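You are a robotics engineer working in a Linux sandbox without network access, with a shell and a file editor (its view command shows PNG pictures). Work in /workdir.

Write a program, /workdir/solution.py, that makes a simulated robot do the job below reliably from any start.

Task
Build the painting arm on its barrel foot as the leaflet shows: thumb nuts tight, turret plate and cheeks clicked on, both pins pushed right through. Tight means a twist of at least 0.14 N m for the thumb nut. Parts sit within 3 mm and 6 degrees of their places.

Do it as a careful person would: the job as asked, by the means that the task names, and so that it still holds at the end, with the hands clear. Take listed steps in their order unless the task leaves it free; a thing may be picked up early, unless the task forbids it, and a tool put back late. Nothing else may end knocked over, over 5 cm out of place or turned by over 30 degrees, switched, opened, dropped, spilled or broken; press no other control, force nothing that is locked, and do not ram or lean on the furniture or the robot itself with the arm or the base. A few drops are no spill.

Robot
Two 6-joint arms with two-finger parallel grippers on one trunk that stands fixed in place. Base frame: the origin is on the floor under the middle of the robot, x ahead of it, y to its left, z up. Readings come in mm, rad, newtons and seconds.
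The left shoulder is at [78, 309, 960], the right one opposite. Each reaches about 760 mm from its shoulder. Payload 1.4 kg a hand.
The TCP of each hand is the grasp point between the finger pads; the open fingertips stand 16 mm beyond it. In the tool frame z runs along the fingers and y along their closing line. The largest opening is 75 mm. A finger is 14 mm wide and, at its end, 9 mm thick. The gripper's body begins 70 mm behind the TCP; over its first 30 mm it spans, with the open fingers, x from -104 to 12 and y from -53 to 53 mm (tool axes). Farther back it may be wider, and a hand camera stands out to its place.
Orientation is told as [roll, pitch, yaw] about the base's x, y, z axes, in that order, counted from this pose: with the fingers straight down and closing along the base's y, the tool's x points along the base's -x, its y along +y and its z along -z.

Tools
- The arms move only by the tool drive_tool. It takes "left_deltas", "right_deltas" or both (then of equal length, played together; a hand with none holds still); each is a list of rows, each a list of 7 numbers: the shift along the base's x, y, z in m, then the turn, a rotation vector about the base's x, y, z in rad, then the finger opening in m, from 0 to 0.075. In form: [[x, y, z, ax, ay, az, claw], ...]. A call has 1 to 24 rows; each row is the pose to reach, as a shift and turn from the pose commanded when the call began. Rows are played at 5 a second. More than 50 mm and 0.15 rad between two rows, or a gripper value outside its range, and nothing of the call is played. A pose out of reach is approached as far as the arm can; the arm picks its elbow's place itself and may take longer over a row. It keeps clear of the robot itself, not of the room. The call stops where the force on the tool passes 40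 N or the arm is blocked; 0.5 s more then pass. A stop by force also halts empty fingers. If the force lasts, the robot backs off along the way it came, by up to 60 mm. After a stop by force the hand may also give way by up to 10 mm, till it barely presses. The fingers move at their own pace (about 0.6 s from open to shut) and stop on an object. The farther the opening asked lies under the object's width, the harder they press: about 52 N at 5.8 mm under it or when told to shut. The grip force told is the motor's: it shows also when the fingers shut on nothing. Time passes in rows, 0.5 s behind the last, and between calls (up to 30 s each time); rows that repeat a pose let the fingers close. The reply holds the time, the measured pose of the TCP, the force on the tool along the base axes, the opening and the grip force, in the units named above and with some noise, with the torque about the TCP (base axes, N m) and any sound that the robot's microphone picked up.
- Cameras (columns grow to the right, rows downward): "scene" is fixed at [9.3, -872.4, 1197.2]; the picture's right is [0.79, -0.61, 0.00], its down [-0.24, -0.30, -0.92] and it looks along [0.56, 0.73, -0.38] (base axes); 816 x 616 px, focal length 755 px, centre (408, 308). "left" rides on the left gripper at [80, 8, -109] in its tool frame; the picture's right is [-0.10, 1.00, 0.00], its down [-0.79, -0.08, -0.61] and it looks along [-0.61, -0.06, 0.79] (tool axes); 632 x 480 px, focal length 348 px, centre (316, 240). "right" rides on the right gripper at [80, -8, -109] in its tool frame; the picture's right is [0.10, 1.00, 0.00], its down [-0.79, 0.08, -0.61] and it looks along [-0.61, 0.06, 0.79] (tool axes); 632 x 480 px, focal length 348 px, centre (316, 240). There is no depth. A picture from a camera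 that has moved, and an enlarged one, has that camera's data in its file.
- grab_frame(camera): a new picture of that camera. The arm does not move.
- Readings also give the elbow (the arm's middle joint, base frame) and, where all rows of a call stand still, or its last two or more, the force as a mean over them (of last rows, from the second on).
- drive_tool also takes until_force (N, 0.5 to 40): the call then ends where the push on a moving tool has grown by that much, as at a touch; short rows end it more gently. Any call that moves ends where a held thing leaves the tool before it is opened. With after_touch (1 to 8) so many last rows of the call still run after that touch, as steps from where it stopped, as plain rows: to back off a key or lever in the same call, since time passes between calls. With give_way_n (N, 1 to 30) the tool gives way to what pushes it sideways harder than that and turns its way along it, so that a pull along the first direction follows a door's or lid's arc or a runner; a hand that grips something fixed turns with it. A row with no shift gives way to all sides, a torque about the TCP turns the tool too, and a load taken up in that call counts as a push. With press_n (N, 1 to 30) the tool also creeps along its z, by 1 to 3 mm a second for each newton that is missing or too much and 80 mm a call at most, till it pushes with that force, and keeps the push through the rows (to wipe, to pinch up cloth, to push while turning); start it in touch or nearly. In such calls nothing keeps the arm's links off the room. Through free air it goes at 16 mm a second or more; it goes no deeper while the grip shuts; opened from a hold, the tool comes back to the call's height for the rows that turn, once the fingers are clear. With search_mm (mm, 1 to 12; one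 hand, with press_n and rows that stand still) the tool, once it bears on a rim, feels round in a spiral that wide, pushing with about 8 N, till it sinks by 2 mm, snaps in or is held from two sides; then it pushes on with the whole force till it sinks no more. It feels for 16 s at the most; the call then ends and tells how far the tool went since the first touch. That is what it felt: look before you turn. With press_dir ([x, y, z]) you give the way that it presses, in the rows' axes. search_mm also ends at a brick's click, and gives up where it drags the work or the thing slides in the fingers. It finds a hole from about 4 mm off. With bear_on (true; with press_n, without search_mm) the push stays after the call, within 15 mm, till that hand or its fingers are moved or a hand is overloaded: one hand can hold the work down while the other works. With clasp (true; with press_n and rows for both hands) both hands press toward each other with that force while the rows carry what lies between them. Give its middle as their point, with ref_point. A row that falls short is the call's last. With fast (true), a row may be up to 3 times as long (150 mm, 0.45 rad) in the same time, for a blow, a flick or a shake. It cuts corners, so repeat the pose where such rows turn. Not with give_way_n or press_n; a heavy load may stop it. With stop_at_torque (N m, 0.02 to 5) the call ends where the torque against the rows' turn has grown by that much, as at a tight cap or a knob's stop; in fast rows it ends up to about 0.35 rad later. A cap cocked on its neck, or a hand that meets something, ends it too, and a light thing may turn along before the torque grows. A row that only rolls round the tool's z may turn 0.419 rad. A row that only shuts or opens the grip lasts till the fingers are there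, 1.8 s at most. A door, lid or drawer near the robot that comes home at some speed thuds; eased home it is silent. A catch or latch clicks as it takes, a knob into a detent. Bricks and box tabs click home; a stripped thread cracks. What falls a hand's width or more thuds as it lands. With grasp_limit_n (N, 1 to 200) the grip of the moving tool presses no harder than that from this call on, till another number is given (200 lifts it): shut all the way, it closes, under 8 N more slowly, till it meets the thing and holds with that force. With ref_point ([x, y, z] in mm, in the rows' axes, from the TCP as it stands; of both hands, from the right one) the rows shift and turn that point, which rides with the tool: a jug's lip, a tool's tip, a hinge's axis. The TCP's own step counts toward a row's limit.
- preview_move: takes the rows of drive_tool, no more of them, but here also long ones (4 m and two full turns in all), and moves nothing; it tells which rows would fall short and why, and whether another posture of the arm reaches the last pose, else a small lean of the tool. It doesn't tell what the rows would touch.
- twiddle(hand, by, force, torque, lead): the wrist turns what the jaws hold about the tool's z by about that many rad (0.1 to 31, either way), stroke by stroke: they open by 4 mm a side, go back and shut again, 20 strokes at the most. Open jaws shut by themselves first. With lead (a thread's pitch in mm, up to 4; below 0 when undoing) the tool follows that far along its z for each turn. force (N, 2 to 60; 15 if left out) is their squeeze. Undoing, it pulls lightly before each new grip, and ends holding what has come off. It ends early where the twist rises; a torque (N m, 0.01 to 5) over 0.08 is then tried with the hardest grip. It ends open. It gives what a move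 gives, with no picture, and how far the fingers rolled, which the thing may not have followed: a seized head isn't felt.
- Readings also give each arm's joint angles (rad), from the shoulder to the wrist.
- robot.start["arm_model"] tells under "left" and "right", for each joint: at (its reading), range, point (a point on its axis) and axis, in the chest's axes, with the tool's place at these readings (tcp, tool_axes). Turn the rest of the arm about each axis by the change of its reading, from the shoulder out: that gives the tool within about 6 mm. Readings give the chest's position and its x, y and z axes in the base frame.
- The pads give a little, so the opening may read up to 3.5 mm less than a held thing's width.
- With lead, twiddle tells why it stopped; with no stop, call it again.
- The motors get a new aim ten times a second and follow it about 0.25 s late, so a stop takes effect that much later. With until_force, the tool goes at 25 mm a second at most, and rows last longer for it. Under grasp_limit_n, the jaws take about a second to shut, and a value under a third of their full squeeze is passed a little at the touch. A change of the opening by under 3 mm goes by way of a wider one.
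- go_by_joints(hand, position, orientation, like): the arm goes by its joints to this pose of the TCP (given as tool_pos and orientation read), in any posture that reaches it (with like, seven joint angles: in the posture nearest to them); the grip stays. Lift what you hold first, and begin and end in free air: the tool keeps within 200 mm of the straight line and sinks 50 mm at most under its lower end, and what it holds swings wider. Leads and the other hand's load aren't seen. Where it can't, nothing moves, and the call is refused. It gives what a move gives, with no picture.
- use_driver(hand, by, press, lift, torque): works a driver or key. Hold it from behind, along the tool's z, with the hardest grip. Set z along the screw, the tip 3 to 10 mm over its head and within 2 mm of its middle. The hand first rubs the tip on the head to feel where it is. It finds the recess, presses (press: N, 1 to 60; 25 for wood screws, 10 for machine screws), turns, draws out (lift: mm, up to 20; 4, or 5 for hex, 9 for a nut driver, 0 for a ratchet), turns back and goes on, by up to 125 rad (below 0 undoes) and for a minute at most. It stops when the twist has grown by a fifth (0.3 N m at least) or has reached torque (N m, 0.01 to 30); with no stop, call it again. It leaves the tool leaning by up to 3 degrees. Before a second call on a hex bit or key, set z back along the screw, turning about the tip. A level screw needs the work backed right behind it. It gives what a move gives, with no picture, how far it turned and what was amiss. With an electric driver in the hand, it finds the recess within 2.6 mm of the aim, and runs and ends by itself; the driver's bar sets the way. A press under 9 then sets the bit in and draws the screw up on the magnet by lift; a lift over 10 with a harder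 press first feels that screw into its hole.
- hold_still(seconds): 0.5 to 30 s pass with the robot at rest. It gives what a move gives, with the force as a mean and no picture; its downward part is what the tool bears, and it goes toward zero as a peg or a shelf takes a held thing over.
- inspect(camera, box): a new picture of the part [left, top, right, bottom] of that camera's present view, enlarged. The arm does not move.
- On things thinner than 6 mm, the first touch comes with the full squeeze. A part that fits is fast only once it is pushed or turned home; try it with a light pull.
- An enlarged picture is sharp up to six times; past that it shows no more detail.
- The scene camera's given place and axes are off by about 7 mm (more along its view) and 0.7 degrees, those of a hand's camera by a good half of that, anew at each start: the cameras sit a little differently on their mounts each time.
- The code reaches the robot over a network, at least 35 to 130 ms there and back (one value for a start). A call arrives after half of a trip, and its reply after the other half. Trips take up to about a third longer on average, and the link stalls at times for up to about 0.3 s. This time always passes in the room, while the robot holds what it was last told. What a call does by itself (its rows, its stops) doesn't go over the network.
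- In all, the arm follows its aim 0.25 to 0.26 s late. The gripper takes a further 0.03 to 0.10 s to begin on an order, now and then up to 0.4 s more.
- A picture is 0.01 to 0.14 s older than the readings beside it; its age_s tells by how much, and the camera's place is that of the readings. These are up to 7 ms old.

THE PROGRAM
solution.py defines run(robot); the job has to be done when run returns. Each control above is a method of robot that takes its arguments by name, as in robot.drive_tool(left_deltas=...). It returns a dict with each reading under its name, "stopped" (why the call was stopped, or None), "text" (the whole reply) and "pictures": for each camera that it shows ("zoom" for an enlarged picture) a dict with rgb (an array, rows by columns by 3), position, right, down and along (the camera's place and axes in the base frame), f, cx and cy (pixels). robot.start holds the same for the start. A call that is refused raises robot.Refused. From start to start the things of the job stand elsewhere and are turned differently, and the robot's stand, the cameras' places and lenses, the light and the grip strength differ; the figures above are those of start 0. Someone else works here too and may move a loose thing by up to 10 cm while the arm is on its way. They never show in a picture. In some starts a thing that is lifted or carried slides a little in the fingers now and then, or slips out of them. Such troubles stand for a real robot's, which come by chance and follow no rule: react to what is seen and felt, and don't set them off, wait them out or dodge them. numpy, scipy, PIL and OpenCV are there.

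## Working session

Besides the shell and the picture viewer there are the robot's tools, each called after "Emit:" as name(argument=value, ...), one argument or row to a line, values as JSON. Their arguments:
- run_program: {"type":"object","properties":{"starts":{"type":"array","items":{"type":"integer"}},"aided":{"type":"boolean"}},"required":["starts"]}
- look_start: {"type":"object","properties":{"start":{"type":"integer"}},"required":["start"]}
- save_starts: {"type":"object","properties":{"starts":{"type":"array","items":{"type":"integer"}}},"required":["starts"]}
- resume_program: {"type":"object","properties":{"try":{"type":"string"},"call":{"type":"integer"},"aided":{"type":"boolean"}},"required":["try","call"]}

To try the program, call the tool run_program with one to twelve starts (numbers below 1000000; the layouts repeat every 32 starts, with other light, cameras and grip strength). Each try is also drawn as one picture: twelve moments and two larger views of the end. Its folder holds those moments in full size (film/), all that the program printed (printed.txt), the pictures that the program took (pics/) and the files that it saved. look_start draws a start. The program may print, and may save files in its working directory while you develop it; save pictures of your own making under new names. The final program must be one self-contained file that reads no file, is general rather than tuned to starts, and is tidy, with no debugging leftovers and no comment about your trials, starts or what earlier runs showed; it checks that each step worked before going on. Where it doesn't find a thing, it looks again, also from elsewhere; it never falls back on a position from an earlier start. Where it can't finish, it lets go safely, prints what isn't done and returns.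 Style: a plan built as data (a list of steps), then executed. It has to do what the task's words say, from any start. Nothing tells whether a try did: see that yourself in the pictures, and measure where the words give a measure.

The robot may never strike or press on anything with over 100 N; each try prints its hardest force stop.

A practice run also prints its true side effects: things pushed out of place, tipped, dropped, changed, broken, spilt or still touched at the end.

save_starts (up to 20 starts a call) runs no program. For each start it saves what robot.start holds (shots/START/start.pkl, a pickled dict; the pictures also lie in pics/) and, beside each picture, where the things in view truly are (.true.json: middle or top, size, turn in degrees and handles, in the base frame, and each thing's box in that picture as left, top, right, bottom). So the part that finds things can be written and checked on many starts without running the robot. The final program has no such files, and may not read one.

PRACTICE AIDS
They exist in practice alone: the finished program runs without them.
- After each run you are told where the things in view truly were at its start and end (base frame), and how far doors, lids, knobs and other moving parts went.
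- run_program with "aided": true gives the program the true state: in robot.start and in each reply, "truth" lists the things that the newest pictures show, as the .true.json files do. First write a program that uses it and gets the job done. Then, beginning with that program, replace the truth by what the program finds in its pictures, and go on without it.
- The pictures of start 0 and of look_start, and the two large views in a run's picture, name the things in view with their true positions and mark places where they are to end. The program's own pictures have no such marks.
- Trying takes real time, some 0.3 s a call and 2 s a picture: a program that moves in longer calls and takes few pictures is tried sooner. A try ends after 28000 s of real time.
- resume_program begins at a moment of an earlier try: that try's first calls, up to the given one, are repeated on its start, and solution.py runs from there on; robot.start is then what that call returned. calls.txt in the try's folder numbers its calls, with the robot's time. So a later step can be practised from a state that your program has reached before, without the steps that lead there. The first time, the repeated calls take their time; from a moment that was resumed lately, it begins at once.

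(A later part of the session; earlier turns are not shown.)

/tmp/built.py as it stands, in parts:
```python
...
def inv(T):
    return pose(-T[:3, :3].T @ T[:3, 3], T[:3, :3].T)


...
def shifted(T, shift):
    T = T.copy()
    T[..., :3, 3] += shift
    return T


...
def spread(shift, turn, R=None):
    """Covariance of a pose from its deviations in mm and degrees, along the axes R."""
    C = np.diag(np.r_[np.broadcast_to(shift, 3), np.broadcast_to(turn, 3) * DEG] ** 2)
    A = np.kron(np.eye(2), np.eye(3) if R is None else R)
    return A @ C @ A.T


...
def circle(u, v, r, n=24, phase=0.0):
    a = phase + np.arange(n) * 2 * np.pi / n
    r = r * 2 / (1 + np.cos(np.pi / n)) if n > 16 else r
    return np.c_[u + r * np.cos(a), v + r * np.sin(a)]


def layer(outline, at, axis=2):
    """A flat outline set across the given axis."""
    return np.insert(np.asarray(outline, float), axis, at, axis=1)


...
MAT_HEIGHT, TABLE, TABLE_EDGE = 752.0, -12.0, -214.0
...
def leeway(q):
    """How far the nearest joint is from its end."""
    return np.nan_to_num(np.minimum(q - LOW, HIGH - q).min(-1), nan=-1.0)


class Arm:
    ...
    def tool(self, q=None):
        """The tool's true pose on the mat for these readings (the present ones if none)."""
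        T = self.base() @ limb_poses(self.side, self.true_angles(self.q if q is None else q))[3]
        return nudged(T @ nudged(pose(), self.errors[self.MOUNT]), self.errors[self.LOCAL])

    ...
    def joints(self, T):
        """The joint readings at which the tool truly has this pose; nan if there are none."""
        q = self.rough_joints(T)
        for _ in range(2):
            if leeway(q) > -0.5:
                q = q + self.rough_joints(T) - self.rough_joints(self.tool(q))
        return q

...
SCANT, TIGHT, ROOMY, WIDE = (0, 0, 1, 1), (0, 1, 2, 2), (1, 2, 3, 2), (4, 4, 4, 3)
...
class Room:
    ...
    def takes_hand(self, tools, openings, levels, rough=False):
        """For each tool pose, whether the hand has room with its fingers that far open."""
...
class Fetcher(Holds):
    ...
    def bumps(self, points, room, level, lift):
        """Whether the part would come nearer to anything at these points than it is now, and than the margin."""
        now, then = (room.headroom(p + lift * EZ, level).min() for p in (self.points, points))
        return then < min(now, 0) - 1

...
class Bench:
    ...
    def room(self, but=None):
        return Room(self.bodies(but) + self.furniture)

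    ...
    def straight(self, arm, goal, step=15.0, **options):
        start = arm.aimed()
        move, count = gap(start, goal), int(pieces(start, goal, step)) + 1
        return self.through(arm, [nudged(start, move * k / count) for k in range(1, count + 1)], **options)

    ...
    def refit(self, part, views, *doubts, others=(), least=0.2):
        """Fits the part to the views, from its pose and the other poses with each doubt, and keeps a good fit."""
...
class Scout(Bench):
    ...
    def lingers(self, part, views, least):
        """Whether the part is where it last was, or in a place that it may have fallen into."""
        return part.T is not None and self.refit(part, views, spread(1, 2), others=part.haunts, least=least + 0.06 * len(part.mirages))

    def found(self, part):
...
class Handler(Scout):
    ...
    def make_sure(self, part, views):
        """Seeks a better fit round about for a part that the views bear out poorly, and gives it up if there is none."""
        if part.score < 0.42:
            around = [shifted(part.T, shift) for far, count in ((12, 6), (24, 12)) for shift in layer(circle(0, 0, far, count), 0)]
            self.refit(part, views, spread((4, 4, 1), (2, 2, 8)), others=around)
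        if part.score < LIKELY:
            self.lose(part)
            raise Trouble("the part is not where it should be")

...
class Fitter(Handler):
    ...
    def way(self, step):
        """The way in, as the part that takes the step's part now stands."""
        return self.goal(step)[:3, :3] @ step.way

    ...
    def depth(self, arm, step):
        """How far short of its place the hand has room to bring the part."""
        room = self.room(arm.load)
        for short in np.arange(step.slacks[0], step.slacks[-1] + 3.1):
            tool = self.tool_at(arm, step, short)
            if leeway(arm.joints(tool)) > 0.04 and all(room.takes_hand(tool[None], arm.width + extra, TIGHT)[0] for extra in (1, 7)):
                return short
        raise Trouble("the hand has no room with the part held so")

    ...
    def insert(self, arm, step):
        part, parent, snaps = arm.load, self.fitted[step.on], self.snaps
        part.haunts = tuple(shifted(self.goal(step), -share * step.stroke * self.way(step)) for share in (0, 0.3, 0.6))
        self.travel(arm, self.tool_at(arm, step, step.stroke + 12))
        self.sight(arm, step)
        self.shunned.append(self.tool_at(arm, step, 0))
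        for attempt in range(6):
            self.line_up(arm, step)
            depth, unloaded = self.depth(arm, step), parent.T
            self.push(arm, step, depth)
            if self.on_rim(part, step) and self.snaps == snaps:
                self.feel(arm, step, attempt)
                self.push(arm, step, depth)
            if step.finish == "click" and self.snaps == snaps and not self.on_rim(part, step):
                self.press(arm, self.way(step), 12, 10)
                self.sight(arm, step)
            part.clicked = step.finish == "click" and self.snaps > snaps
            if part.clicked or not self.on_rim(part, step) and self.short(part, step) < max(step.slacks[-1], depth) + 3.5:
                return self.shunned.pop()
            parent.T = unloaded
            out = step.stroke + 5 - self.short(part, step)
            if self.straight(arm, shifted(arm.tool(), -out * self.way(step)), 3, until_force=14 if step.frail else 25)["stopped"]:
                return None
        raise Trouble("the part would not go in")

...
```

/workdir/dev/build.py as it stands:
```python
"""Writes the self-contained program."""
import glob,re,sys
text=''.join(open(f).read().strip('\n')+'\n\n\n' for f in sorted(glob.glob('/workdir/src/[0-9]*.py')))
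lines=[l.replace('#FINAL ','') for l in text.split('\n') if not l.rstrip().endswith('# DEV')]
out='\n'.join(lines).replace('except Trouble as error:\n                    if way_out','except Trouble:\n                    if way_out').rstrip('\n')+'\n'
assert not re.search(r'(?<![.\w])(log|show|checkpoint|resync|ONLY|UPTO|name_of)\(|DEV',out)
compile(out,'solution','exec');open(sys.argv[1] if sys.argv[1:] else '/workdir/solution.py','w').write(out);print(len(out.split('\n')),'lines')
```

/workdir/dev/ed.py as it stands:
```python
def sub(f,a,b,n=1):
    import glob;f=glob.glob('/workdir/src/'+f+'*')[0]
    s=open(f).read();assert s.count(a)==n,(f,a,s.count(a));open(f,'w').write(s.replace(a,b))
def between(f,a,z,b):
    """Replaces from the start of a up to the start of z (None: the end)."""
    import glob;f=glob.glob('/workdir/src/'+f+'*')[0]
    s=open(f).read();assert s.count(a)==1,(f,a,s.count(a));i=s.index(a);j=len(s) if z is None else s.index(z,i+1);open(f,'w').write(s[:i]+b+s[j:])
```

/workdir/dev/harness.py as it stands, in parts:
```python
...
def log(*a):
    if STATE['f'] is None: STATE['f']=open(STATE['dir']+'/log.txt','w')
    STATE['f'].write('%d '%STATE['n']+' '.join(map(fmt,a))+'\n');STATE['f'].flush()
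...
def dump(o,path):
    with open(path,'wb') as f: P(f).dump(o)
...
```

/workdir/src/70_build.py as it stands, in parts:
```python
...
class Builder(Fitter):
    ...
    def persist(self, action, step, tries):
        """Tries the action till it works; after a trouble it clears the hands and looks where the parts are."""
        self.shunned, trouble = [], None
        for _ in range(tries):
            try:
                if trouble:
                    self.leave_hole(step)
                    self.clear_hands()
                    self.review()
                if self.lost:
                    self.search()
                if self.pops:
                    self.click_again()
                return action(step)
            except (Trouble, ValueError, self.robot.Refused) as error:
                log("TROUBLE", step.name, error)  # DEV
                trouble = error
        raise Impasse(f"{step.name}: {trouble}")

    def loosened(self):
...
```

```bash
cd /workdir && cat src/50_grasp.py src/55_plan.py
```

```text
# ---------------------------------------------------------------- choosing grasps

PUT_DOWN_COST = 3.0


@dataclass
class Grasps:
    """Ways to take hold of a part: tool poses in its frame by [variant, family], with a width and a cost each."""
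    tools: np.ndarray
    widths: np.ndarray
    costs: np.ndarray


def between_pads(points, tool, width):
    """Whether both pads bear on the part that has these points on its surface."""
    x, y, z = put(inv(tool), points).T
    y = y[(np.abs(x) < 6.2) & (np.abs(z - 5) < 10.5)]
    return min(y.max(initial=0), -y.min(initial=0)) > width / 2 - 2


@functools.cache
def grasps_of(kind, fine=False):
    """The proper grasps of a part; if fine, in small steps and with the makeshift ones."""
    found, points = [], kind.shape.cover(2.5)
    for (point, axis, width, cost), side, turn, (depth, extra) in itertools.product(
            [grip for grip in kind.grips if fine or grip[3] < MAKESHIFT], (1, -1),
            np.arange(0, 360, 3 if fine else 10) * DEG, ((7, 0), (11, 0.15), (13.5, 0.5))):
        z = rot(axis * turn) @ (EX if axis[2] else EZ)
        T = pose(point - depth * z, np.column_stack([np.cross(side * axis, z), side * axis, z]))
        x, y, z = put(inv(T), points).T
        under_finger = (x < 8.5) & np.any([(z < end + 1.5) & (x > back - 1.5) for end, back, _ in FINGER_STEPS], 0)
        beside = (np.abs(y) > width / 2 + 0.8) & (np.abs(y) < width / 2 + 45)
        in_the_way = (under_finger & beside) | (z < np.where(x < 16, -58, -95))
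        if not in_the_way.any() and (cost < MAKESHIFT or between_pads(points, T, width)):
            found.append((T, width, cost + extra))
    tools, widths, costs = (np.array(column) for column in zip(*found))
    return Grasps(np.array(kind.variants)[:, None] @ tools, widths, costs)


def rough_grasps(kind, T):
    """Grasps of the part at T that may be askew, for the fingers to square it as they close.

    Returns them in the mat's frame, with the gaps they need as their widths, and (square grasp, width) for each.
    """
    fine, own, found = grasps_of(kind, True), Room([(kind.shape, T)]), []
    square = (T @ fine.tools).reshape(-1, 4, 4)
    widths, costs = (np.tile(column, len(fine.tools)) for column in (fine.widths, fine.costs))
    alike = np.round(square[:, :3] * (6, 6, 25, 0.7)).reshape(len(square), -1)
    index = np.unique(alike + 0.0, axis=0, return_index=True)[1]
    index = index[square[index, 2, 2] < -0.2]
    points = put(T, kind.shape.cover(2.5))
    leaning = [k for k in index if square[k, 2, 2] > -0.75 and abs(square[k, 2, 1]) < 0.45
               and between_pads(points, shifted(square[k], 5 * EZ), widths[k])]
    raised = np.r_[np.zeros(len(index)), np.full(len(leaning), 5.0)]
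    square, widths, costs = (column[[*index, *leaning]] for column in (square, widths, costs))
    square[:, 2, 3], costs = square[:, 2, 3] + raised, costs + raised / 5
    line, pads = square[:, :3, 1], square[:, :3, 3] + 9 * square[:, :3, 2]
    off_middle = norm(np.cross(put(T, kind.middle) - pads, line), axis=1).clip(0, 15)
    levelling = np.arcsin(line[:, 2:].clip(-1, 1)) * unit(np.cross(EZ, line))
    for yaw, share in itertools.product(vec(0, 12, -12, 24, -24) * DEG, (0, 0.5, 1)):
        R = rz(yaw) @ Rotation.from_rotvec(share * levelling).as_matrix()
        tools = square.copy()
        tools[:, :3, :3], tools[:, :3, 3] = R @ square[:, :3, :3], pads - 9 * (R @ square[:, :3, 2:3])[..., 0]
        skew = np.hypot(yaw, share * norm(levelling, axis=1))
        gaps = np.minimum(widths + 36 * np.sin(skew), WIDEST - 8)
        ok = (skew < 29 * DEG) & ((share == 0) | (norm(levelling, axis=1) > 8 * DEG))
        altered = ok & (skew + raised > 0)
        ok[altered] = own.takes_hand(tools[altered], gaps[altered] + 6, (0, 0, 0))
        found.append((tools[ok], gaps[ok], (costs + skew * (4 + off_middle / 3))[ok], square[ok], widths[ok]))
    tools, gaps, costs, square, widths = (np.concatenate(column) for column in zip(*found))
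    return Grasps(tools[None], gaps, costs), list(zip(inv(T) @ square, widths))


def pokes_at(point, way, fine=False):
    """The ways to set an edge of the shut fingertips 4 mm short of a point, so as to push it along the way.

    If fine, they come in small steps, and those that touch with a corner are among them.
    """
    steps = ((-90, 91, 7.5), (0, 64, 4), (-120, 121, 10)) if fine else ((0, 360, 15), (0, 80, 10), (0, 360, 30))
    yaw, pitch, roll = np.array([a for a in itertools.product(*(np.arange(*r) for r in steps)) if a[1] or not a[0]]).T * DEG
    tools = np.tile(pose(), (len(yaw), 1, 1))
    tools[:, :3, :3] = Rotation.from_euler("ZYZ", np.c_[yaw, -pitch, roll - yaw * (not fine)]).as_matrix() @ DOWN
    corners = box(-7, 7, -8.5, 8.5, 6, 16.3) @ tools[:, :3, :3].swapaxes(1, 2)
    foremost = corners @ way > (corners @ way).max(1, keepdims=True) - 2.5
    count = foremost.sum(1)
    tools[:, :3, 3] = point - 4 * way - (corners * foremost[..., None]).sum(1) / count[:, None]
    kept = fine | (count > 1)
    return Grasps(tools[None, kept], np.full(kept.sum(), -8.0), 1.5 * (count[kept] == 1))


def flat_tops(kind, T):
    """Up to three points on top of a lying part that a fingertip can bear on, with their cost."""
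    top, points = Room([(kind.shape, T)]), put(T, kind.shape.cover(2.5))
    around = top.headroom(points[:, None] + layer(circle(0, 0, 4, 8), 0), 0) + MARGINS[0]
    points, found = points[(np.abs(around) < 3).all(1)], []
    while len(points) and len(found) < 3:
        away = norm((points - put(T, kind.middle))[:, :2], axis=1)
        found.append((points[away.argmin()], away.min() / 40))
        points = points[norm(points - found[-1][0], axis=1) > 25]
    return found


@dataclass
class Move:
    """A hold on a part, and what it is for: to fit it, to put it down at 'rest', to tow it or to drag it to 'rest'.

    The part is first taken to be turned by 'relabel', which leaves it looking the same. The hand goes to 'grasp'
    with its fingers over 'gap' apart; as they close to 'width', the part settles into the hold 'square'.
    """
    purpose: str
    arm: Arm
    cost: float
    grasp: np.ndarray
    gap: float
    square: np.ndarray | None = None
    width: float = 0.0
    relabel: np.ndarray = field(default_factory=pose)
    rest: np.ndarray | None = None


@dataclass
class Stopover:
    """A pose to put a part down in, the costs of its holds by [arm, family], and the cost of lying so."""
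    T: np.ndarray
    holds: np.ndarray
    cost: float
    exact: np.ndarray | None = None


class Holds:
    """Rates the holds on a part in a room. Shunned are tool poses that have failed."""

    def __init__(self, room, arms, kind, grasps=None, shunned=()):
        self.room, self.arms, self.kind, self.shunned = room, arms, kind, shunned
        self.grasps = grasps or grasps_of(kind)

    def at(self, T, way=-EZ, stroke=20.0, among=True, rough=False):
        """The cost of each [arm, variant, family] hold on the part at T, where it comes in along the way."""
        tools = T @ self.grasps.tools
        costs = np.full((len(self.arms), *tools.shape[:2]), np.inf)
        for arm, out, allowed in zip(self.arms, costs, np.broadcast_to(among, costs.shape)):
            index = np.nonzero(allowed & (tools[..., 2, 2] < 0.1))
            at, widths = tools[index], self.grasps.widths[index[1]]
            q = arm.rough_joints(np.array([at, shifted(at, -(stroke + 12) * way), backed(at, 35)]))
            spare, bend = leeway(q).min(0), q[..., 2].min(0)
            wrist = put(inv(arm.chest), at[:, :3, 3] - 170 * at[:, :3, 2])
            ok = (spare > 0.08) & (bend > 0.48) & (arm.side * wrist[:, 1] < 170)
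            for back in (0, 24):
                ok[ok] = off_the_trunk(arm.as_read(backed(at[ok], back)))
            checks = [(at, 8, True)] + ([] if rough else [(at, 8, False), (at, 0, False), (backed(at, 20), 8, False),
                                                          (shifted(at, -stroke * way), 0, False)])
            for poses, extra, hull_only in checks:
                ok[ok] = self.room.takes_hand(poses[ok], (widths[ok] + extra).clip(0), TIGHT, hull_only)
            cost = np.arccos((at[:, :3, 2] @ way).clip(-1, 1)) + 0.1 * np.abs(q[0, :, 5])
            cost += 4 * (0.3 - spare).clip(0) + 30 * (0.78 - bend).clip(0) ** 2
            cost[ok] += 0.5 * ~self.room.takes_hand(at[ok], widths[ok] + 14, ROOMY, rough)
            for T_failed in self.shunned:
                alike = (at[:, :3, :3] * T_failed[:3, :3]).sum((1, 2)) > 2.85
                cost += 1.5 * (alike & (norm(at[:, :3, 3] - T_failed[:3, 3], axis=1) < 20))
            out[index] = np.where(ok, cost, np.inf)
        return costs

    def alike(self, grasp):
        """Which [variant, family] grasps differ little from this one."""
        return np.abs((self.grasps.tools - grasp)[..., :3, :] * (50, 50, 50, 1)).max((2, 3)) < 11

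    def distinct(self, costs, most):
        """The cheapest (arm, variant, family) entries whose holds differ clearly."""
        costs = costs.copy()
        for _ in range(most):
            if not np.isfinite(costs).any():
                return
            a, variant, family = np.unravel_index(costs.argmin(), costs.shape)
            costs[a, self.alike(self.grasps.tools[variant, family])[:costs.shape[1]]] = np.inf
            yield a, variant, family

    def spots(self):
        """Some open places on the mat."""
        cell = MAP_CELLS[1]
        bare = np.abs(self.room.heights(1) - MARGINS[1]) < 0.1
        space = cv2.distanceTransform(bare.astype(np.uint8), cv2.DIST_L2, 5) * cell
        for _ in range(6):
            i, j = np.unravel_index(space.argmax(), space.shape)
            yield np.r_[MAP_LOW + vec(i, j) * cell, 0]
            cv2.circle(space, (int(j), int(i)), int(80 / cell), 0, -1)

    def stopovers(self):
        """Poses in which the part can be put down, their holds rated roughly."""
        found, spots, flat = [], list(self.spots()), Room([])
        for rest, lean in self.kind.rests:
            rest = shifted(rest, -put(rest, self.kind.shape.centre) * (1, 1, 0))
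            tools = shifted(rest @ self.grasps.tools, TABLE * EZ)
            among = flat.takes_hand(tools.reshape(-1, 4, 4), np.tile(self.grasps.widths + 8, len(tools)), TIGHT, True)
            for spot, yaw in itertools.product(spots, np.arange(0, 359 / self.kind.symmetry(rest), 30) * DEG):
                T = pose(spot, rz(yaw)) @ rest
                shadow = put(T, self.kind.shape.cover(5)) * (1, 1, 0)
                clear, spacious = (np.abs(self.room.headroom(shadow, k) + MARGINS[k]).max() < 0.1 for k in (2, 3))
                if clear and among.any():
                    costs = self.at(T, among=among.reshape(tools.shape[:2]), rough=True)
                    found.append(Stopover(T, costs.min(1), PUT_DOWN_COST + 0.15 / lean + 0.7 * (not spacious)))
        return found

    def sweeps(self, nut):
        """(arm, first grasp, angle) for turning the nut about its axis, the best first."""
        costs = self.at(nut, stroke=8) + self.grasps.costs
        worst, options = costs, []
        for steps in range(1, 9):
            worst = np.maximum(worst, np.roll(costs, steps, 1))
            options += [(worst[index] + 6 / steps, index, steps) for index in self.distinct(worst, 4)]
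        return [(self.arms[a], self.grasps.tools[variant, family], steps * 2 * np.pi / costs.shape[1])
                for _, (a, variant, family), steps in sorted(options)]


class Planner(Holds):
    """Finds how to bring a part to a step's goal, by way of put-downs on the mat where one grasp won't do."""

    def __init__(self, room, arms, step, goal, shunned=()):
        super().__init__(room, arms, step.kind, None, shunned)
        self.step, self.goal = step, goal
        self.places = np.min([self.at(shifted(goal, -slack * step.way), step.way, step.stroke - slack) + 0.4 * k
                              for k, slack in enumerate(step.slacks)], 0) + [self.blindness(arm) for arm in arms]

    def blindness(self, arm):
        """The cost of each [variant, family] hold for leaving the hole at or beyond the edge of the hand's picture."""
        x, y, z = np.moveaxis(np.linalg.inv(self.grasps.tools @ arm.mount)[..., :3, :] @ (*(self.step.nose + 8 * self.step.way), 1), -1, 0)
        spare = np.minimum(0.9 * z - np.abs(x), 0.69 * z - np.abs(y)) / np.abs(z)
        return (2 - 14 * spare).clip(0, 3)

    def outlook(self):
        """The cost still to come for each [arm, family] hold, and for each stopover."""
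        to_go, values = self.places.min(1), []
        for _ in range(4):
            values = [stop.cost + (stop.holds + self.grasps.costs + to_go).min() for stop in self.stopovers]
            to_go = np.min([to_go] + [stop.holds + value for stop, value in zip(self.stopovers, values)], 0)
        return to_go, values

    def value(self, picks):
        """The cost of the whole way to the goal, given the costs of the first holds."""
        picks = picks.min(1) + self.grasps.costs
        direct = (picks + self.places.min(1)).min()
        return direct if direct < PUT_DOWN_COST + 1.5 else (picks + self.outlook()[0]).min()

    def ways_on(self, picks):
        """The best stopovers to go to with these picks, rated exactly, and the cost from each on."""
        while True:
            values = self.outlook()[1]
            totals = [(picks.min(1) + stop.holds).min() + value for stop, value in zip(self.stopovers, values)]
            best = [(self.stopovers[k], values[k]) for k in np.argsort(totals)[:min(6, np.isfinite(totals).sum())]]
            unsure = [stop for stop, _ in best if stop.exact is None]
            if not unsure:
                return best
            for stop in unsure:
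                stop.exact = self.at(stop.T)
                stop.holds = stop.exact.min(1)

    def moves(self, T, picks, direct=True):
        """The first moves of the plans that lead from T to the goal, the best first."""
        picks = picks + self.grasps.costs
        moves = self.pairs(picks, self.places, None, 12) if direct else []
        yield from (move for move in moves if move.cost < PUT_DOWN_COST + 1.5 and self.deliverable(move))
        moves = [move for move in moves if move.cost >= PUT_DOWN_COST + 1.5]
        self.stopovers = [stop for stop in self.stopovers if pieces(T, stop.T, 25) > 1]
        for stop, value in self.ways_on(picks):
            moves += self.pairs(picks, stop.exact + value, stop.T, 3)
        yield from filter(self.deliverable, sorted(moves, key=lambda move: move.cost))

    def pairs(self, picks, places, rest, most):
        """The cheapest pairs of a pick and a place with the same hold."""
        variants, moves = self.kind.variants, []
        for a, _, family in self.distinct((picks.min(1) + places.min(1))[:, None], most):
            costs = picks[a, :, family, None] + places[a, :, family] + 0.4 * (1 - np.eye(len(variants)))
            i, j = np.unravel_index(costs.argmin(), costs.shape)
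            hold = self.grasps.tools[j, family], self.grasps.widths[family]
            moves.append(Move("fit" if rest is None else "put down", self.arms[a], costs[i, j], *hold, *hold,
                              variants[i] @ inv(variants[j]), rest))
        return sorted(moves, key=lambda move: move.cost)

    def deliverable(self, move):
        """Whether the arm can bring the part to where the move sets it down."""
        step, load = self.step, Part(self.kind, self.goal, None, inv(move.grasp))
        places = ([shifted(self.goal, -short * step.way) for short in (step.stroke + 12, step.slacks[-1])]
                  if move.rest is None else [shifted(move.rest, 15 * EZ), move.rest])
        passable = self.room.passable(move.arm, places @ move.grasp, move.width, load)
        if move.rest is None and not passable:
            self.places[self.arms.index(move.arm), self.alike(move.grasp)] = np.inf
        return passable


class Fetcher(Holds):
    """Finds how to get a part out of a place where no proper grasp fits."""

    def __init__(self, room, arms, kind, T, shunned=()):
        grasps, self.squares = rough_grasps(kind, T)
        super().__init__(room, arms, kind, grasps, shunned)
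        self.T, self.points = T, put(T, kind.shape.cover(5))
        self.others = Room([body for body in room.bodies if body[0] is not MAT and body[0] is not LEAFLET])

    def bumps(self, points, room, level, lift):
        """Whether the part would come nearer to anything at these points than it is now, and than the margin."""
        now, then = (room.headroom(p + lift * EZ, level).min() for p in (self.points, points))
        return then < min(now, 0) - 1

    def tows(self, way, far):
        """Moves that lift the part out with a rough grasp, the best first."""
        costs = self.at(pose(), way, far) + self.grasps.costs
        for a, _, k in self.distinct(costs, 20):
            tool, (square, width) = self.grasps.tools[0, k], self.squares[k]
            if not self.bumps(put(tool @ inv(square), self.kind.shape.cover(5)), self.others, 1, 20):
                yield Move("tow", self.arms[a], costs[a, 0, k], inv(self.T) @ tool, self.grasps.widths[k], square, width)

    def slides(self):
        """The shifts that the part has room for and that make it easier to get, with their cost."""
        def distance(points):
            return min(norm((points.mean(0) - arm.shoulder())[:2]) for arm in self.arms)

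        for way in layer(circle(0, 0, 1, 16), 0):
            for far in range(10, 330, 10):
                moved = self.points + far * way
                if self.bumps(moved, self.room, 0, 2) or self.bumps(moved, self.others, 2, 8) or moved[:, 0].min() < TABLE_EDGE + 15:
                    break
                if far in (20, 50, 80, 120, 160, 210, 260, 320):
                    costs = self.at(pose(far * way), rough=True) + self.grasps.costs
                    if np.isfinite(costs).any():
                        yield costs.min() - 0.6 * np.log(np.isfinite(costs).sum()) + far / 100, min(far, 160) * way
                    elif 500 < distance(moved) < distance(self.points) - 12:
                        yield distance(moved) / 20, min(far, 160) * way

    def drags(self):
        """Moves that drag the part along under a fingertip, the best first."""
        moves, with_part = [], Room(self.room.bodies + [(self.kind.shape, self.T)])
        slides = sorted(self.slides(), key=lambda slide: slide[0])[:12]
        for point, extra in flat_tops(self.kind, self.T):
            pokes = pokes_at(point, -EZ, fine=True)
            starts = Holds(with_part, self.arms, self.kind, pokes, self.shunned).at(pose()) + pokes.costs
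            tips = Holds(self.room, self.arms, self.kind, pokes)
            for ease, shift in slides:
                costs = starts
                for share in np.linspace(1, 0, int(norm(shift) / 20) + 2):
                    costs = np.maximum(costs, tips.at(pose(share * shift - 6 * EZ), among=np.isfinite(costs)))
                moves += [Move("drag", self.arms[a], ease + extra + costs[a, 0, k], inv(self.T) @ pokes.tools[0, k], 0,
                               rest=shifted(self.T, shift)) for a, _, k in tips.distinct(costs, 2)]
        return sorted(moves, key=lambda move: move.cost)


# ---------------------------------------------------------------- the plan

@dataclass(eq=False)
class Step:
    """One part to fit. Its place is given in the frame of the earlier step's part that takes it."""
    name: str
    kind: Kind
    on: str
    place: tuple
    stroke: float                 # how far it goes in
    home: tuple | None = None     # its holder on the mat, if it has one
    way: np.ndarray = field(default_factory=lambda: -EZ)
    nose: tuple = (0, 0, 0)       # the point that goes in first
    backs: list | tuple = ()      # where a fingertip may push it home
    slacks: tuple = (0,)          # how far short of its place it may be let go
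    finish: str = "seat"          # seat, screw, click or push

    @property
    def frail(self):
        """Whether the part goes onto the upright arm, whose clicked joints bear little side load."""
        return self.on in ("upper link", "forearm", "wrist block")

    @property
    def guided(self):
        """Whether the part is round and goes in so deep that its hole keeps it straight."""
        return len(self.kind.variants) > 4 and self.stroke >= 30


PLAN = [
    Step("battery", BATTERY, "barrel", (0, -33.6, 12), 34, backs=[(0, 0, 48.3)], slacks=(0, 5, 10)),
    Step("base servo", SERVO, "barrel", (0, 0, 18), 28, nose=(0, 10, 0), backs=[(0, 0, 59.8)], slacks=(0, 5, 12)),
    Step("far spacer", SPACER, "barrel", (42, 0, 46), 30, slacks=(0, 6, 12)),
    Step("near spacer", SPACER, "barrel", (-42, 0, 46), 30, slacks=(0, 6, 12)),
    Step("bridge plate", BRIDGE, "barrel", (0, 0, 58), 20, home=(-35, 125, 8), slacks=(0, 3)),
    Step("far thumb nut", NUT, "barrel", (42, 0, 63), 13, slacks=(5.5,), finish="screw"),
    Step("near thumb nut", NUT, "barrel", (-42, 0, 63), 13, slacks=(5.5,), finish="screw"),
    Step("bearing ring", RING, "base servo", (0, 0, 45), 15, home=(-30, 205, 8), slacks=(0, 2, 4)),
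    Step("turret plate", TURRET, "base servo", (0, 0, 51), 9, home=(70, 180, 8),
         backs=[(0, 0, 9.9), (0, -12, 9.9)], finish="click"),
    Step("far cheek", CHEEK, "turret plate", (15.1, 24.5, 0), 10, home=(70, 280, 1),
         backs=[(0, 0, 53.9), (5.5, 0, 53.9)], finish="click"),
    Step("near cheek", CHEEK, "turret plate", (-15.1, 24.5, 0), 10, home=(-5, 280, 1),
         backs=[(0, 0, 53.9), (-5.5, 0, 53.9)], finish="click"),
    Step("upper link", LINK, "turret plate", (0, 24.5, 3.8), 50, home=(80, -320, 0), backs=[(0, 0, 114)]),
    Step("shoulder pin", SHOULDER_PIN, "upper link", (-18.1, 0, 38.2), 44, home=(-130, -130, 15), way=EX,
         nose=(44, 0, 0), backs=[(-12, 0, 0)], slacks=(6, 10, 18, 26), finish="push"),
    Step("forearm", FOREARM, "upper link", (0, 0, 100.2), 31, nose=(0, 0, -14)),
    Step("elbow pin", ELBOW_PIN, "upper link", (-11.9, 0, 100.2), 32, home=(-130, -190, 15), way=EX,
         nose=(32, 0, 0), backs=[(-12, 0, 0)], slacks=(6, 12, 18), finish="push"),
    Step("wrist block", BLOCK, "forearm", (0, -83.9, 2.1), 19.5, backs=[(0, 0, 21.8)], slacks=(0, 5)),
    Step("wrist servo", WRIST_SERVO, "wrist block", (0, 18, 9.9), 12, backs=[(5.55, 0, 29.9)], slacks=(0, 3, 6)),
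    Step("brush", BRUSH, "wrist block", (0, -18, 21.8), 68, home=(-80, -310, 70), nose=(0, 0, -68),
         backs=[(0, 0, 21.9)], slacks=(3, 12, 25)),
]
```

```bash
cd /workdir && cat > dev/e38.py <<'EOF'
from ed import *
sub('50','''        x, y, z = np.moveaxis(np.linalg.inv(self.grasps.tools @ arm.mount)[..., :3, :] @ (*(self.step.nose + 8 * self.step.way), 1), -1, 0)
''','''        hole = np.r_[self.step.nose + 8 * self.step.way, 1]
        x, y, z = np.moveaxis(np.linalg.inv(self.grasps.tools @ arm.mount)[..., :3, :] @ hole, -1, 0)
''')
sub('50','''                if self.bumps(moved, self.room, 0, 2) or self.bumps(moved, self.others, 2, 8) or moved[:, 0].min() < TABLE_EDGE + 15:
''','''                if (self.bumps(moved, self.room, 0, 2) or self.bumps(moved, self.others, 2, 8)
                        or moved[:, 0].min() < TABLE_EDGE + 15):
''')
sub('65','''        return part.T is not None and self.refit(part, views, spread(1, 2), others=part.haunts, least=least + 0.06 * len(part.mirages))
''','''        least += 0.06 * len(part.mirages)
        return part.T is not None and self.refit(part, views, spread(1, 2), others=part.haunts, least=least)
''')
sub('70','''            around = [shifted(part.T, shift) for far, count in ((12, 6), (24, 12)) for shift in layer(circle(0, 0, far, count), 0)]
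''','''            around = [shifted(part.T, shift) for far in (12, 24) for shift in layer(circle(0, 0, far, far // 2), 0)]
''')
sub('70','''            if leeway(arm.joints(tool)) > 0.04 and all(room.takes_hand(tool[None], arm.width + extra, TIGHT)[0] for extra in (1, 7)):
''','''            clear = all(room.takes_hand(tool[None], arm.width + extra, TIGHT)[0] for extra in (1, 7))
            if clear and leeway(arm.joints(tool)) > 0.04:
''')
sub('70','''            if self.straight(arm, shifted(arm.tool(), -out * self.way(step)), 3, until_force=14 if step.frail else 25)["stopped"]:
''','''            pull = 14 if step.frail else 25
            if self.straight(arm, shifted(arm.tool(), -out * self.way(step)), 3, until_force=pull)["stopped"]:
''')
sub('70','''                log("TROUBLE", step.name, error)  # DEV
                trouble = error
''','''                log("TROUBLE", step.name, error)  # DEV
                #FINAL print(f"Trouble with the {step.name}: {error}.")
                trouble = error
''')
EOF
python dev/e38.py && python dev/build.py /tmp/built.py && awk 'length>126{print FILENAME":"FNR": "$0}' /tmp/built.py; head -30 /tmp/built.py
python - <<'EOF'
import ast,re
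s=open('/tmp/built.py').read();t=ast.parse(s)
names=[]
for n in ast.walk(t):
    if isinstance(n,(ast.FunctionDef,ast.ClassDef)): names.append(n.name)
    elif isinstance(n,(ast.Import,ast.ImportFrom)): names+=[a.asname or a.name for a in n.names]
for n in t.body:
    if isinstance(n,ast.Assign):
        for x in ast.walk(n.targets[0]):
            if isinstance(x,ast.Name): names.append(x.id)
print('unused:',[n for n in names if len(re.findall(r'\b'+re.escape(n)+r'\b',s))<2])
EOF
python - <<'EOF'
import json,time
json.dump({"cap":500,"until":time.time()+1500,"upto":"battery"},open('/workdir/dev/mode.json','w'))
EOF
(python dev/t_mock.py 2 > /tmp/mock.txt 2>&1 &)
```

```text
2969 lines
/tmp/built.py:1143:         tools = np.array([(ends[0] + share * (ends[1] - ends[0])) @ T for share, T in zip(np.linspace(0, 1, len(path)), read)])
/tmp/built.py:1363:     summits = sorted(map(tuple, np.argwhere((best == ndimage.maximum_filter(best, 7)) & (best > 0))), key=lambda at: -best[at])
/tmp/built.py:2921:         middle, steps = vec(0, 0, 130), [step for step in PLAN if step.finish == "push" or step.on in ("forearm", "wrist block")]
import contextlib
import copy
import functools
import itertools
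from dataclasses import dataclass, field

import cv2
import numpy as np
from scipy import ndimage
from scipy.linalg import block_diag
from scipy.spatial import ConvexHull, cKDTree
from scipy.spatial.transform import Rotation

# ---------------------------------------------------------------- poses (mm, rad)

EX, EY, EZ = np.eye(3)
DEG = np.pi / 180
norm = np.linalg.norm


def vec(*values):
    return np.array(values, float)


def unit(v):
    return np.asarray(v, float) / np.maximum(norm(v, axis=-1, keepdims=True), 1e-9)


def rot(v):
    return cv2.Rodrigues(np.asarray(v, float))[0]
unused: []
```

Emit:
run_program(
  starts=[25,24],
)

```text
start 25: the program ran to its end; ended at 419 s after 200 calls; force stops 0; side effects: none; picture: runs/032_start25/film.png
truly, at the start (base frame, mm): base servo middle [605.0, 367.0, 770.0], turned 133.0 degrees; battery middle [359.0, 134.0, 764.0], turned 34.0 degrees; spacer middle [393.0, 191.0, 758.0], turned 148.0 degrees; spacer middle [736.0, 106.0, 746.0], turned 136.0 degrees; bridge plate middle [525.0, 120.0, 762.0], turned -90.0 degrees; bearing ring middle [530.0, 200.0, 763.0], turned -90.0 degrees; upper link middle [640.0, -325.0, 809.0], turned -90.0 degrees; forearm middle [558.0, -259.0, 771.0], turned -102.0 degrees; shoulder pin middle [446.0, -135.0, 767.0], turned -90.0 degrees; elbow pin middle [440.0, -195.0, 767.0], turned -90.0 degrees; wrist block middle [557.0, -114.0, 763.0], turned -90.0 degrees; wrist servo middle [734.0, -271.0, 755.0], turned -160.0 degrees; pink wrist brush middle [480.0, -315.0, 799.0], turned -90.0 degrees; thumb nut middle [464.0, 211.0, 758.0], turned 174.0 degrees; thumb nut middle [472.0, 307.0, 758.0], turned -117.0 degrees; turret plate middle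 [630.0, 182.0, 765.0], turned -90.0 degrees
truly, at the end (base frame, mm): base servo middle [605.0, 367.0, 770.0], turned 133.0 degrees; battery middle [359.0, 134.0, 764.0], turned 34.0 degrees; spacer middle [393.0, 191.0, 758.0], turned 148.0 degrees; spacer middle [430.0, 58.0, 758.0], turned 109.0 degrees; bridge plate middle [525.0, 120.0, 762.0], turned -90.0 degrees; bearing ring middle [530.0, 200.0, 763.0], turned -90.0 degrees; upper link middle [640.0, -325.0, 809.0], turned -90.0 degrees; forearm middle [558.0, -259.0, 771.0], turned -102.0 degrees; shoulder pin middle [446.0, -135.0, 767.0], turned -90.0 degrees; elbow pin middle [440.0, -195.0, 767.0], turned -90.0 degrees; wrist block middle [531.0, -133.0, 763.0], turned -60.0 degrees; wrist servo middle [734.0, -271.0, 755.0], turned -160.0 degrees; pink wrist brush middle [480.0, -315.0, 799.0], turned -90.0 degrees; thumb nut middle [464.0, 211.0, 758.0], turned 174.0 degrees; thumb nut middle [472.0, 307.0, 758.0], turned -117.0 degrees; turret plate middle [605.0, 192.0, 764.0], turned -90.0 degrees
DONE

start 24: the program ran to its end; ended at 295 s after 149 calls; force stops 0; side effects: none; picture: runs/032_start24/film.png
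truly, at the start (base frame, mm): base servo middle [409.0, -18.0, 782.0], turned -63.0 degrees; battery middle [426.0, 257.0, 753.0], turned 5.0 degrees; spacer middle [691.0, -83.0, 746.0], turned -111.0 degrees; spacer middle [387.0, 107.0, 758.0], turned -169.0 degrees; bridge plate middle [525.0, 20.0, 762.0], turned -90.0 degrees; bearing ring middle [530.0, 100.0, 763.0], turned -90.0 degrees; upper link middle [640.0, -425.0, 809.0], turned -90.0 degrees; forearm middle [726.0, -362.0, 748.0], turned 71.0 degrees; shoulder pin middle [446.0, -235.0, 767.0], turned -90.0 degrees; elbow pin middle [440.0, -295.0, 767.0], turned -90.0 degrees; wrist block middle [551.0, -228.0, 763.0], turned 28.0 degrees; wrist servo middle [540.0, -389.0, 767.0], turned 44.0 degrees; pink wrist brush middle [480.0, -415.0, 799.0], turned -90.0 degrees; thumb nut middle [480.0, 135.0, 758.0], turned -90.0 degrees; thumb nut middle [486.0, 272.0, 746.0], turned -99.0 degrees; turret plate middle [630.0, 82.0, 765.0], turned -90.0 degrees
truly, at the end (base frame, mm): base servo middle [409.0, -18.0, 782.0], turned -63.0 degrees; battery middle [426.0, 257.0, 753.0], turned 5.0 degrees; spacer middle [693.0, -231.0, 746.0], turned -108.0 degrees; spacer middle [387.0, 107.0, 758.0], turned -169.0 degrees; bridge plate middle [525.0, 20.0, 762.0], turned -90.0 degrees; bearing ring middle [530.0, 100.0, 763.0], turned -90.0 degrees; upper link middle [640.0, -425.0, 809.0], turned -90.0 degrees; forearm middle [568.0, -317.0, 760.0], turned 3.0 degrees; shoulder pin middle [446.0, -235.0, 767.0], turned -90.0 degrees; elbow pin middle [440.0, -295.0, 767.0], turned -90.0 degrees; wrist block middle [551.0, -228.0, 763.0], turned 28.0 degrees; wrist servo middle [540.0, -389.0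, 767.0], turned 44.0 degrees; pink wrist brush middle [480.0, -415.0, 799.0], turned -90.0 degrees; thumb nut middle [480.0, 135.0, 758.0], turned -90.0 degrees; thumb nut middle [486.0, 272.0, 746.0], turned -99.0 degrees; turret plate middle [630.0, 81.0, 765.0], turned -90.0 degrees
DONE
```

```bash
cd /workdir && cat /tmp/mock.txt | tail -5; grep -v 'refit\|look\|find \|flips' runs/032_start25/log.txt | cut -c1-200 | sed -n '18,80p'; echo; grep -v 'refit\|look\|find \|flips' runs/032_start24/log.txt | cut -c1-200 | sed -n '12,60p'
```

```text
wrist servo 478
brush 498
inspect 531
A clicked part popped, and was not heard to click again.
done 535
67 LOST SPACER [134.7 126.8 -12.0|0.3 -0.4 -0.2]
89 FOUND SPACER [179.1 112.6 -11.8|0.5 -0.5 0.5]
89 ready near spacer inf inf
89 plan drag left 5.19 0.00 0 [132.9 131.7 -11.8|0.5 -0.5 0.5] [172.5 111.0 21.3|-88.8 105.8 -39.5]
93 REVIEW TURRET 0.67 0.08 0.07
93 LOST TURRET [70.0 180.0 8.0|0.0 0.0 0.0]
93 TROUBLE near spacer a part has been moved
107 FOUND TURRET [46.5 191.0 7.3|-0.2 -14.5 0.5]
107 ready near spacer inf inf
107 plan drag left 5.36 0.00 0 [129.1 112.6 -11.8|0.5 -0.5 0.5] [172.7 114.0 22.7|91.1 91.1 16.3]
116 dragged [-50.0 0.0 0.0] [-43.5 -2.7 -7.4|-0.2 -2.4 -0.6] [4.3 -1.0 0.2]
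117 LOST SPACER [135.1 110.6 -11.5|-0.2 -0.0 2.3]
131 FOUND SPACER [131.7 113.0 -11.9|-0.4 0.3 1.7]
131 ready near spacer inf inf
131 plan tow left 4.69 15 15.00 None [122.2 112.8 10.6|-2.2 135.3 0.4]
140 at grasp [-1.4 1.9 -1.9|0.2 0.5 -0.4] [-4.1 1.5 2.0]
141 at grasp [-0.5 0.3 -0.0|-0.1 0.0 -0.2] [3.2 -0.6 -0.9]
142 closed 15 13.70 [-1.4 0.3 0.1|0.2 -0.0 0.0] [1.3 -0.6 0.5]
145 lifted 13.70 [-1.3 0.2 -0.9|0.5 0.9 -0.5]
158 put down [0.6 0.2 -0.1|-0.1 -0.1 0.5] [-4.3 2.8 8.2]
165 ready near spacer 2.22 2.22
165 ready far thumb nut 2.01 2.01
165 ready near thumb nut 1.66 1.66
165 ready forearm 7.64 7.64
165 ready wrist block 7.14 2.98
165 plan put down right 5.91 32 32 [-27.5 -127.9 0.0|0.0 0.0 30.0] [-2.8 -121.9 20.2|126.5 127.5 0.1]
176 at grasp [1.0 0.2 -1.6|-0.0 0.1 -0.2] [1.4 1.1 0.0]
177 at grasp [1.2 0.7 -0.6|0.0 0.0 -0.1] [-4.1 0.4 0.2]
178 closed 32 31.70 [0.3 0.2 -0.2|-0.1 -0.1 0.1] [-0.9 -0.5 1.9]
183 lifted 31.70 [0.1 -0.0 0.1|-0.2 0.3 0.1]
193 put down [1.6 0.5 -0.1|-0.2 -0.4 -0.1] [3.7 0.5 4.3]
200 ready wrist block 2.00 2.00
200 ready wrist servo 8.32 inf
200 CHECKPOINT battery cpu 199
200 DONE
200 END cpu 199.21 MB 366

57 ready battery 7.02 7.02
57 ready base servo 2.02 2.02
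57 ready far spacer inf inf
57 plan drag right 3.40 0.00 0 [130.9 -138.0 -12.0|0.4 0.0 -2.1] [125.3 18.4 21.0|44.3 140.5 58.2]
69 dragged [-0.0 -160.0 0.0] [4.1 -153.9 -5.6|2.0 -1.0 0.2] [-3.6 1.4 3.8]
70 LOST SPACER [135.0 -132.2 -11.9|-0.0 -0.4 -1.6]
85 FOUND SPACER [133.4 -125.9 -12.1|0.1 0.2 -4.9]
85 ready far spacer 2.59 2.59
85 ready near spacer 3.72 3.72
85 ready far thumb nut 2.86 2.86
85 ready near thumb nut 1.67 1.67
85 ready forearm inf inf
85 plan drag right 2.42 0.00 0 [158.0 -222.7 -3.2|116.2 -16.5 114.5] [148.6 -271.6 20.9|23.2 131.5 -20.3]
96 dragged [0.0 50.0 0.0] [8.2 45.7 -5.2|-1.2 -2.3 -0.6] [-4.8 -1.2 3.7]
97 LOST FOREARM [166.1 -227.1 -3.0|116.2 -16.6 114.7]
110 FOUND FOREARM [158.4 -229.0 -3.6|116.0 -17.0 114.9]
110 ready forearm inf inf
110 plan tow right 4.56 41.60 41.60 None [136.2 -259.0 20.8|22.8 139.8 -12.1]
120 at grasp [-1.5 0.8 -1.8|-0.1 0.5 0.4] [-5.8 -0.3 1.5]
121 at grasp [-1.0 -0.5 -0.2|-0.1 0.3 0.3] [2.0 -0.4 -0.2]
122 closed 41.60 40.70 [0.2 0.8 0.7|-0.0 -0.0 0.4] [-0.1 -0.0 0.5]
127 lifted 40.70 [-1.2 0.1 0.9|-0.4 0.6 -0.3]
142 put down [-1.2 1.2 -0.5|0.1 0.2 0.0] [-1.6 0.1 3.3]
149 ready forearm 14.18 14.18
149 ready wrist block 5.92 5.42
149 ready wrist servo 5.71 5.71
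149 CHECKPOINT battery cpu 159
149 DONE
149 END cpu 158.63 MB 343
```

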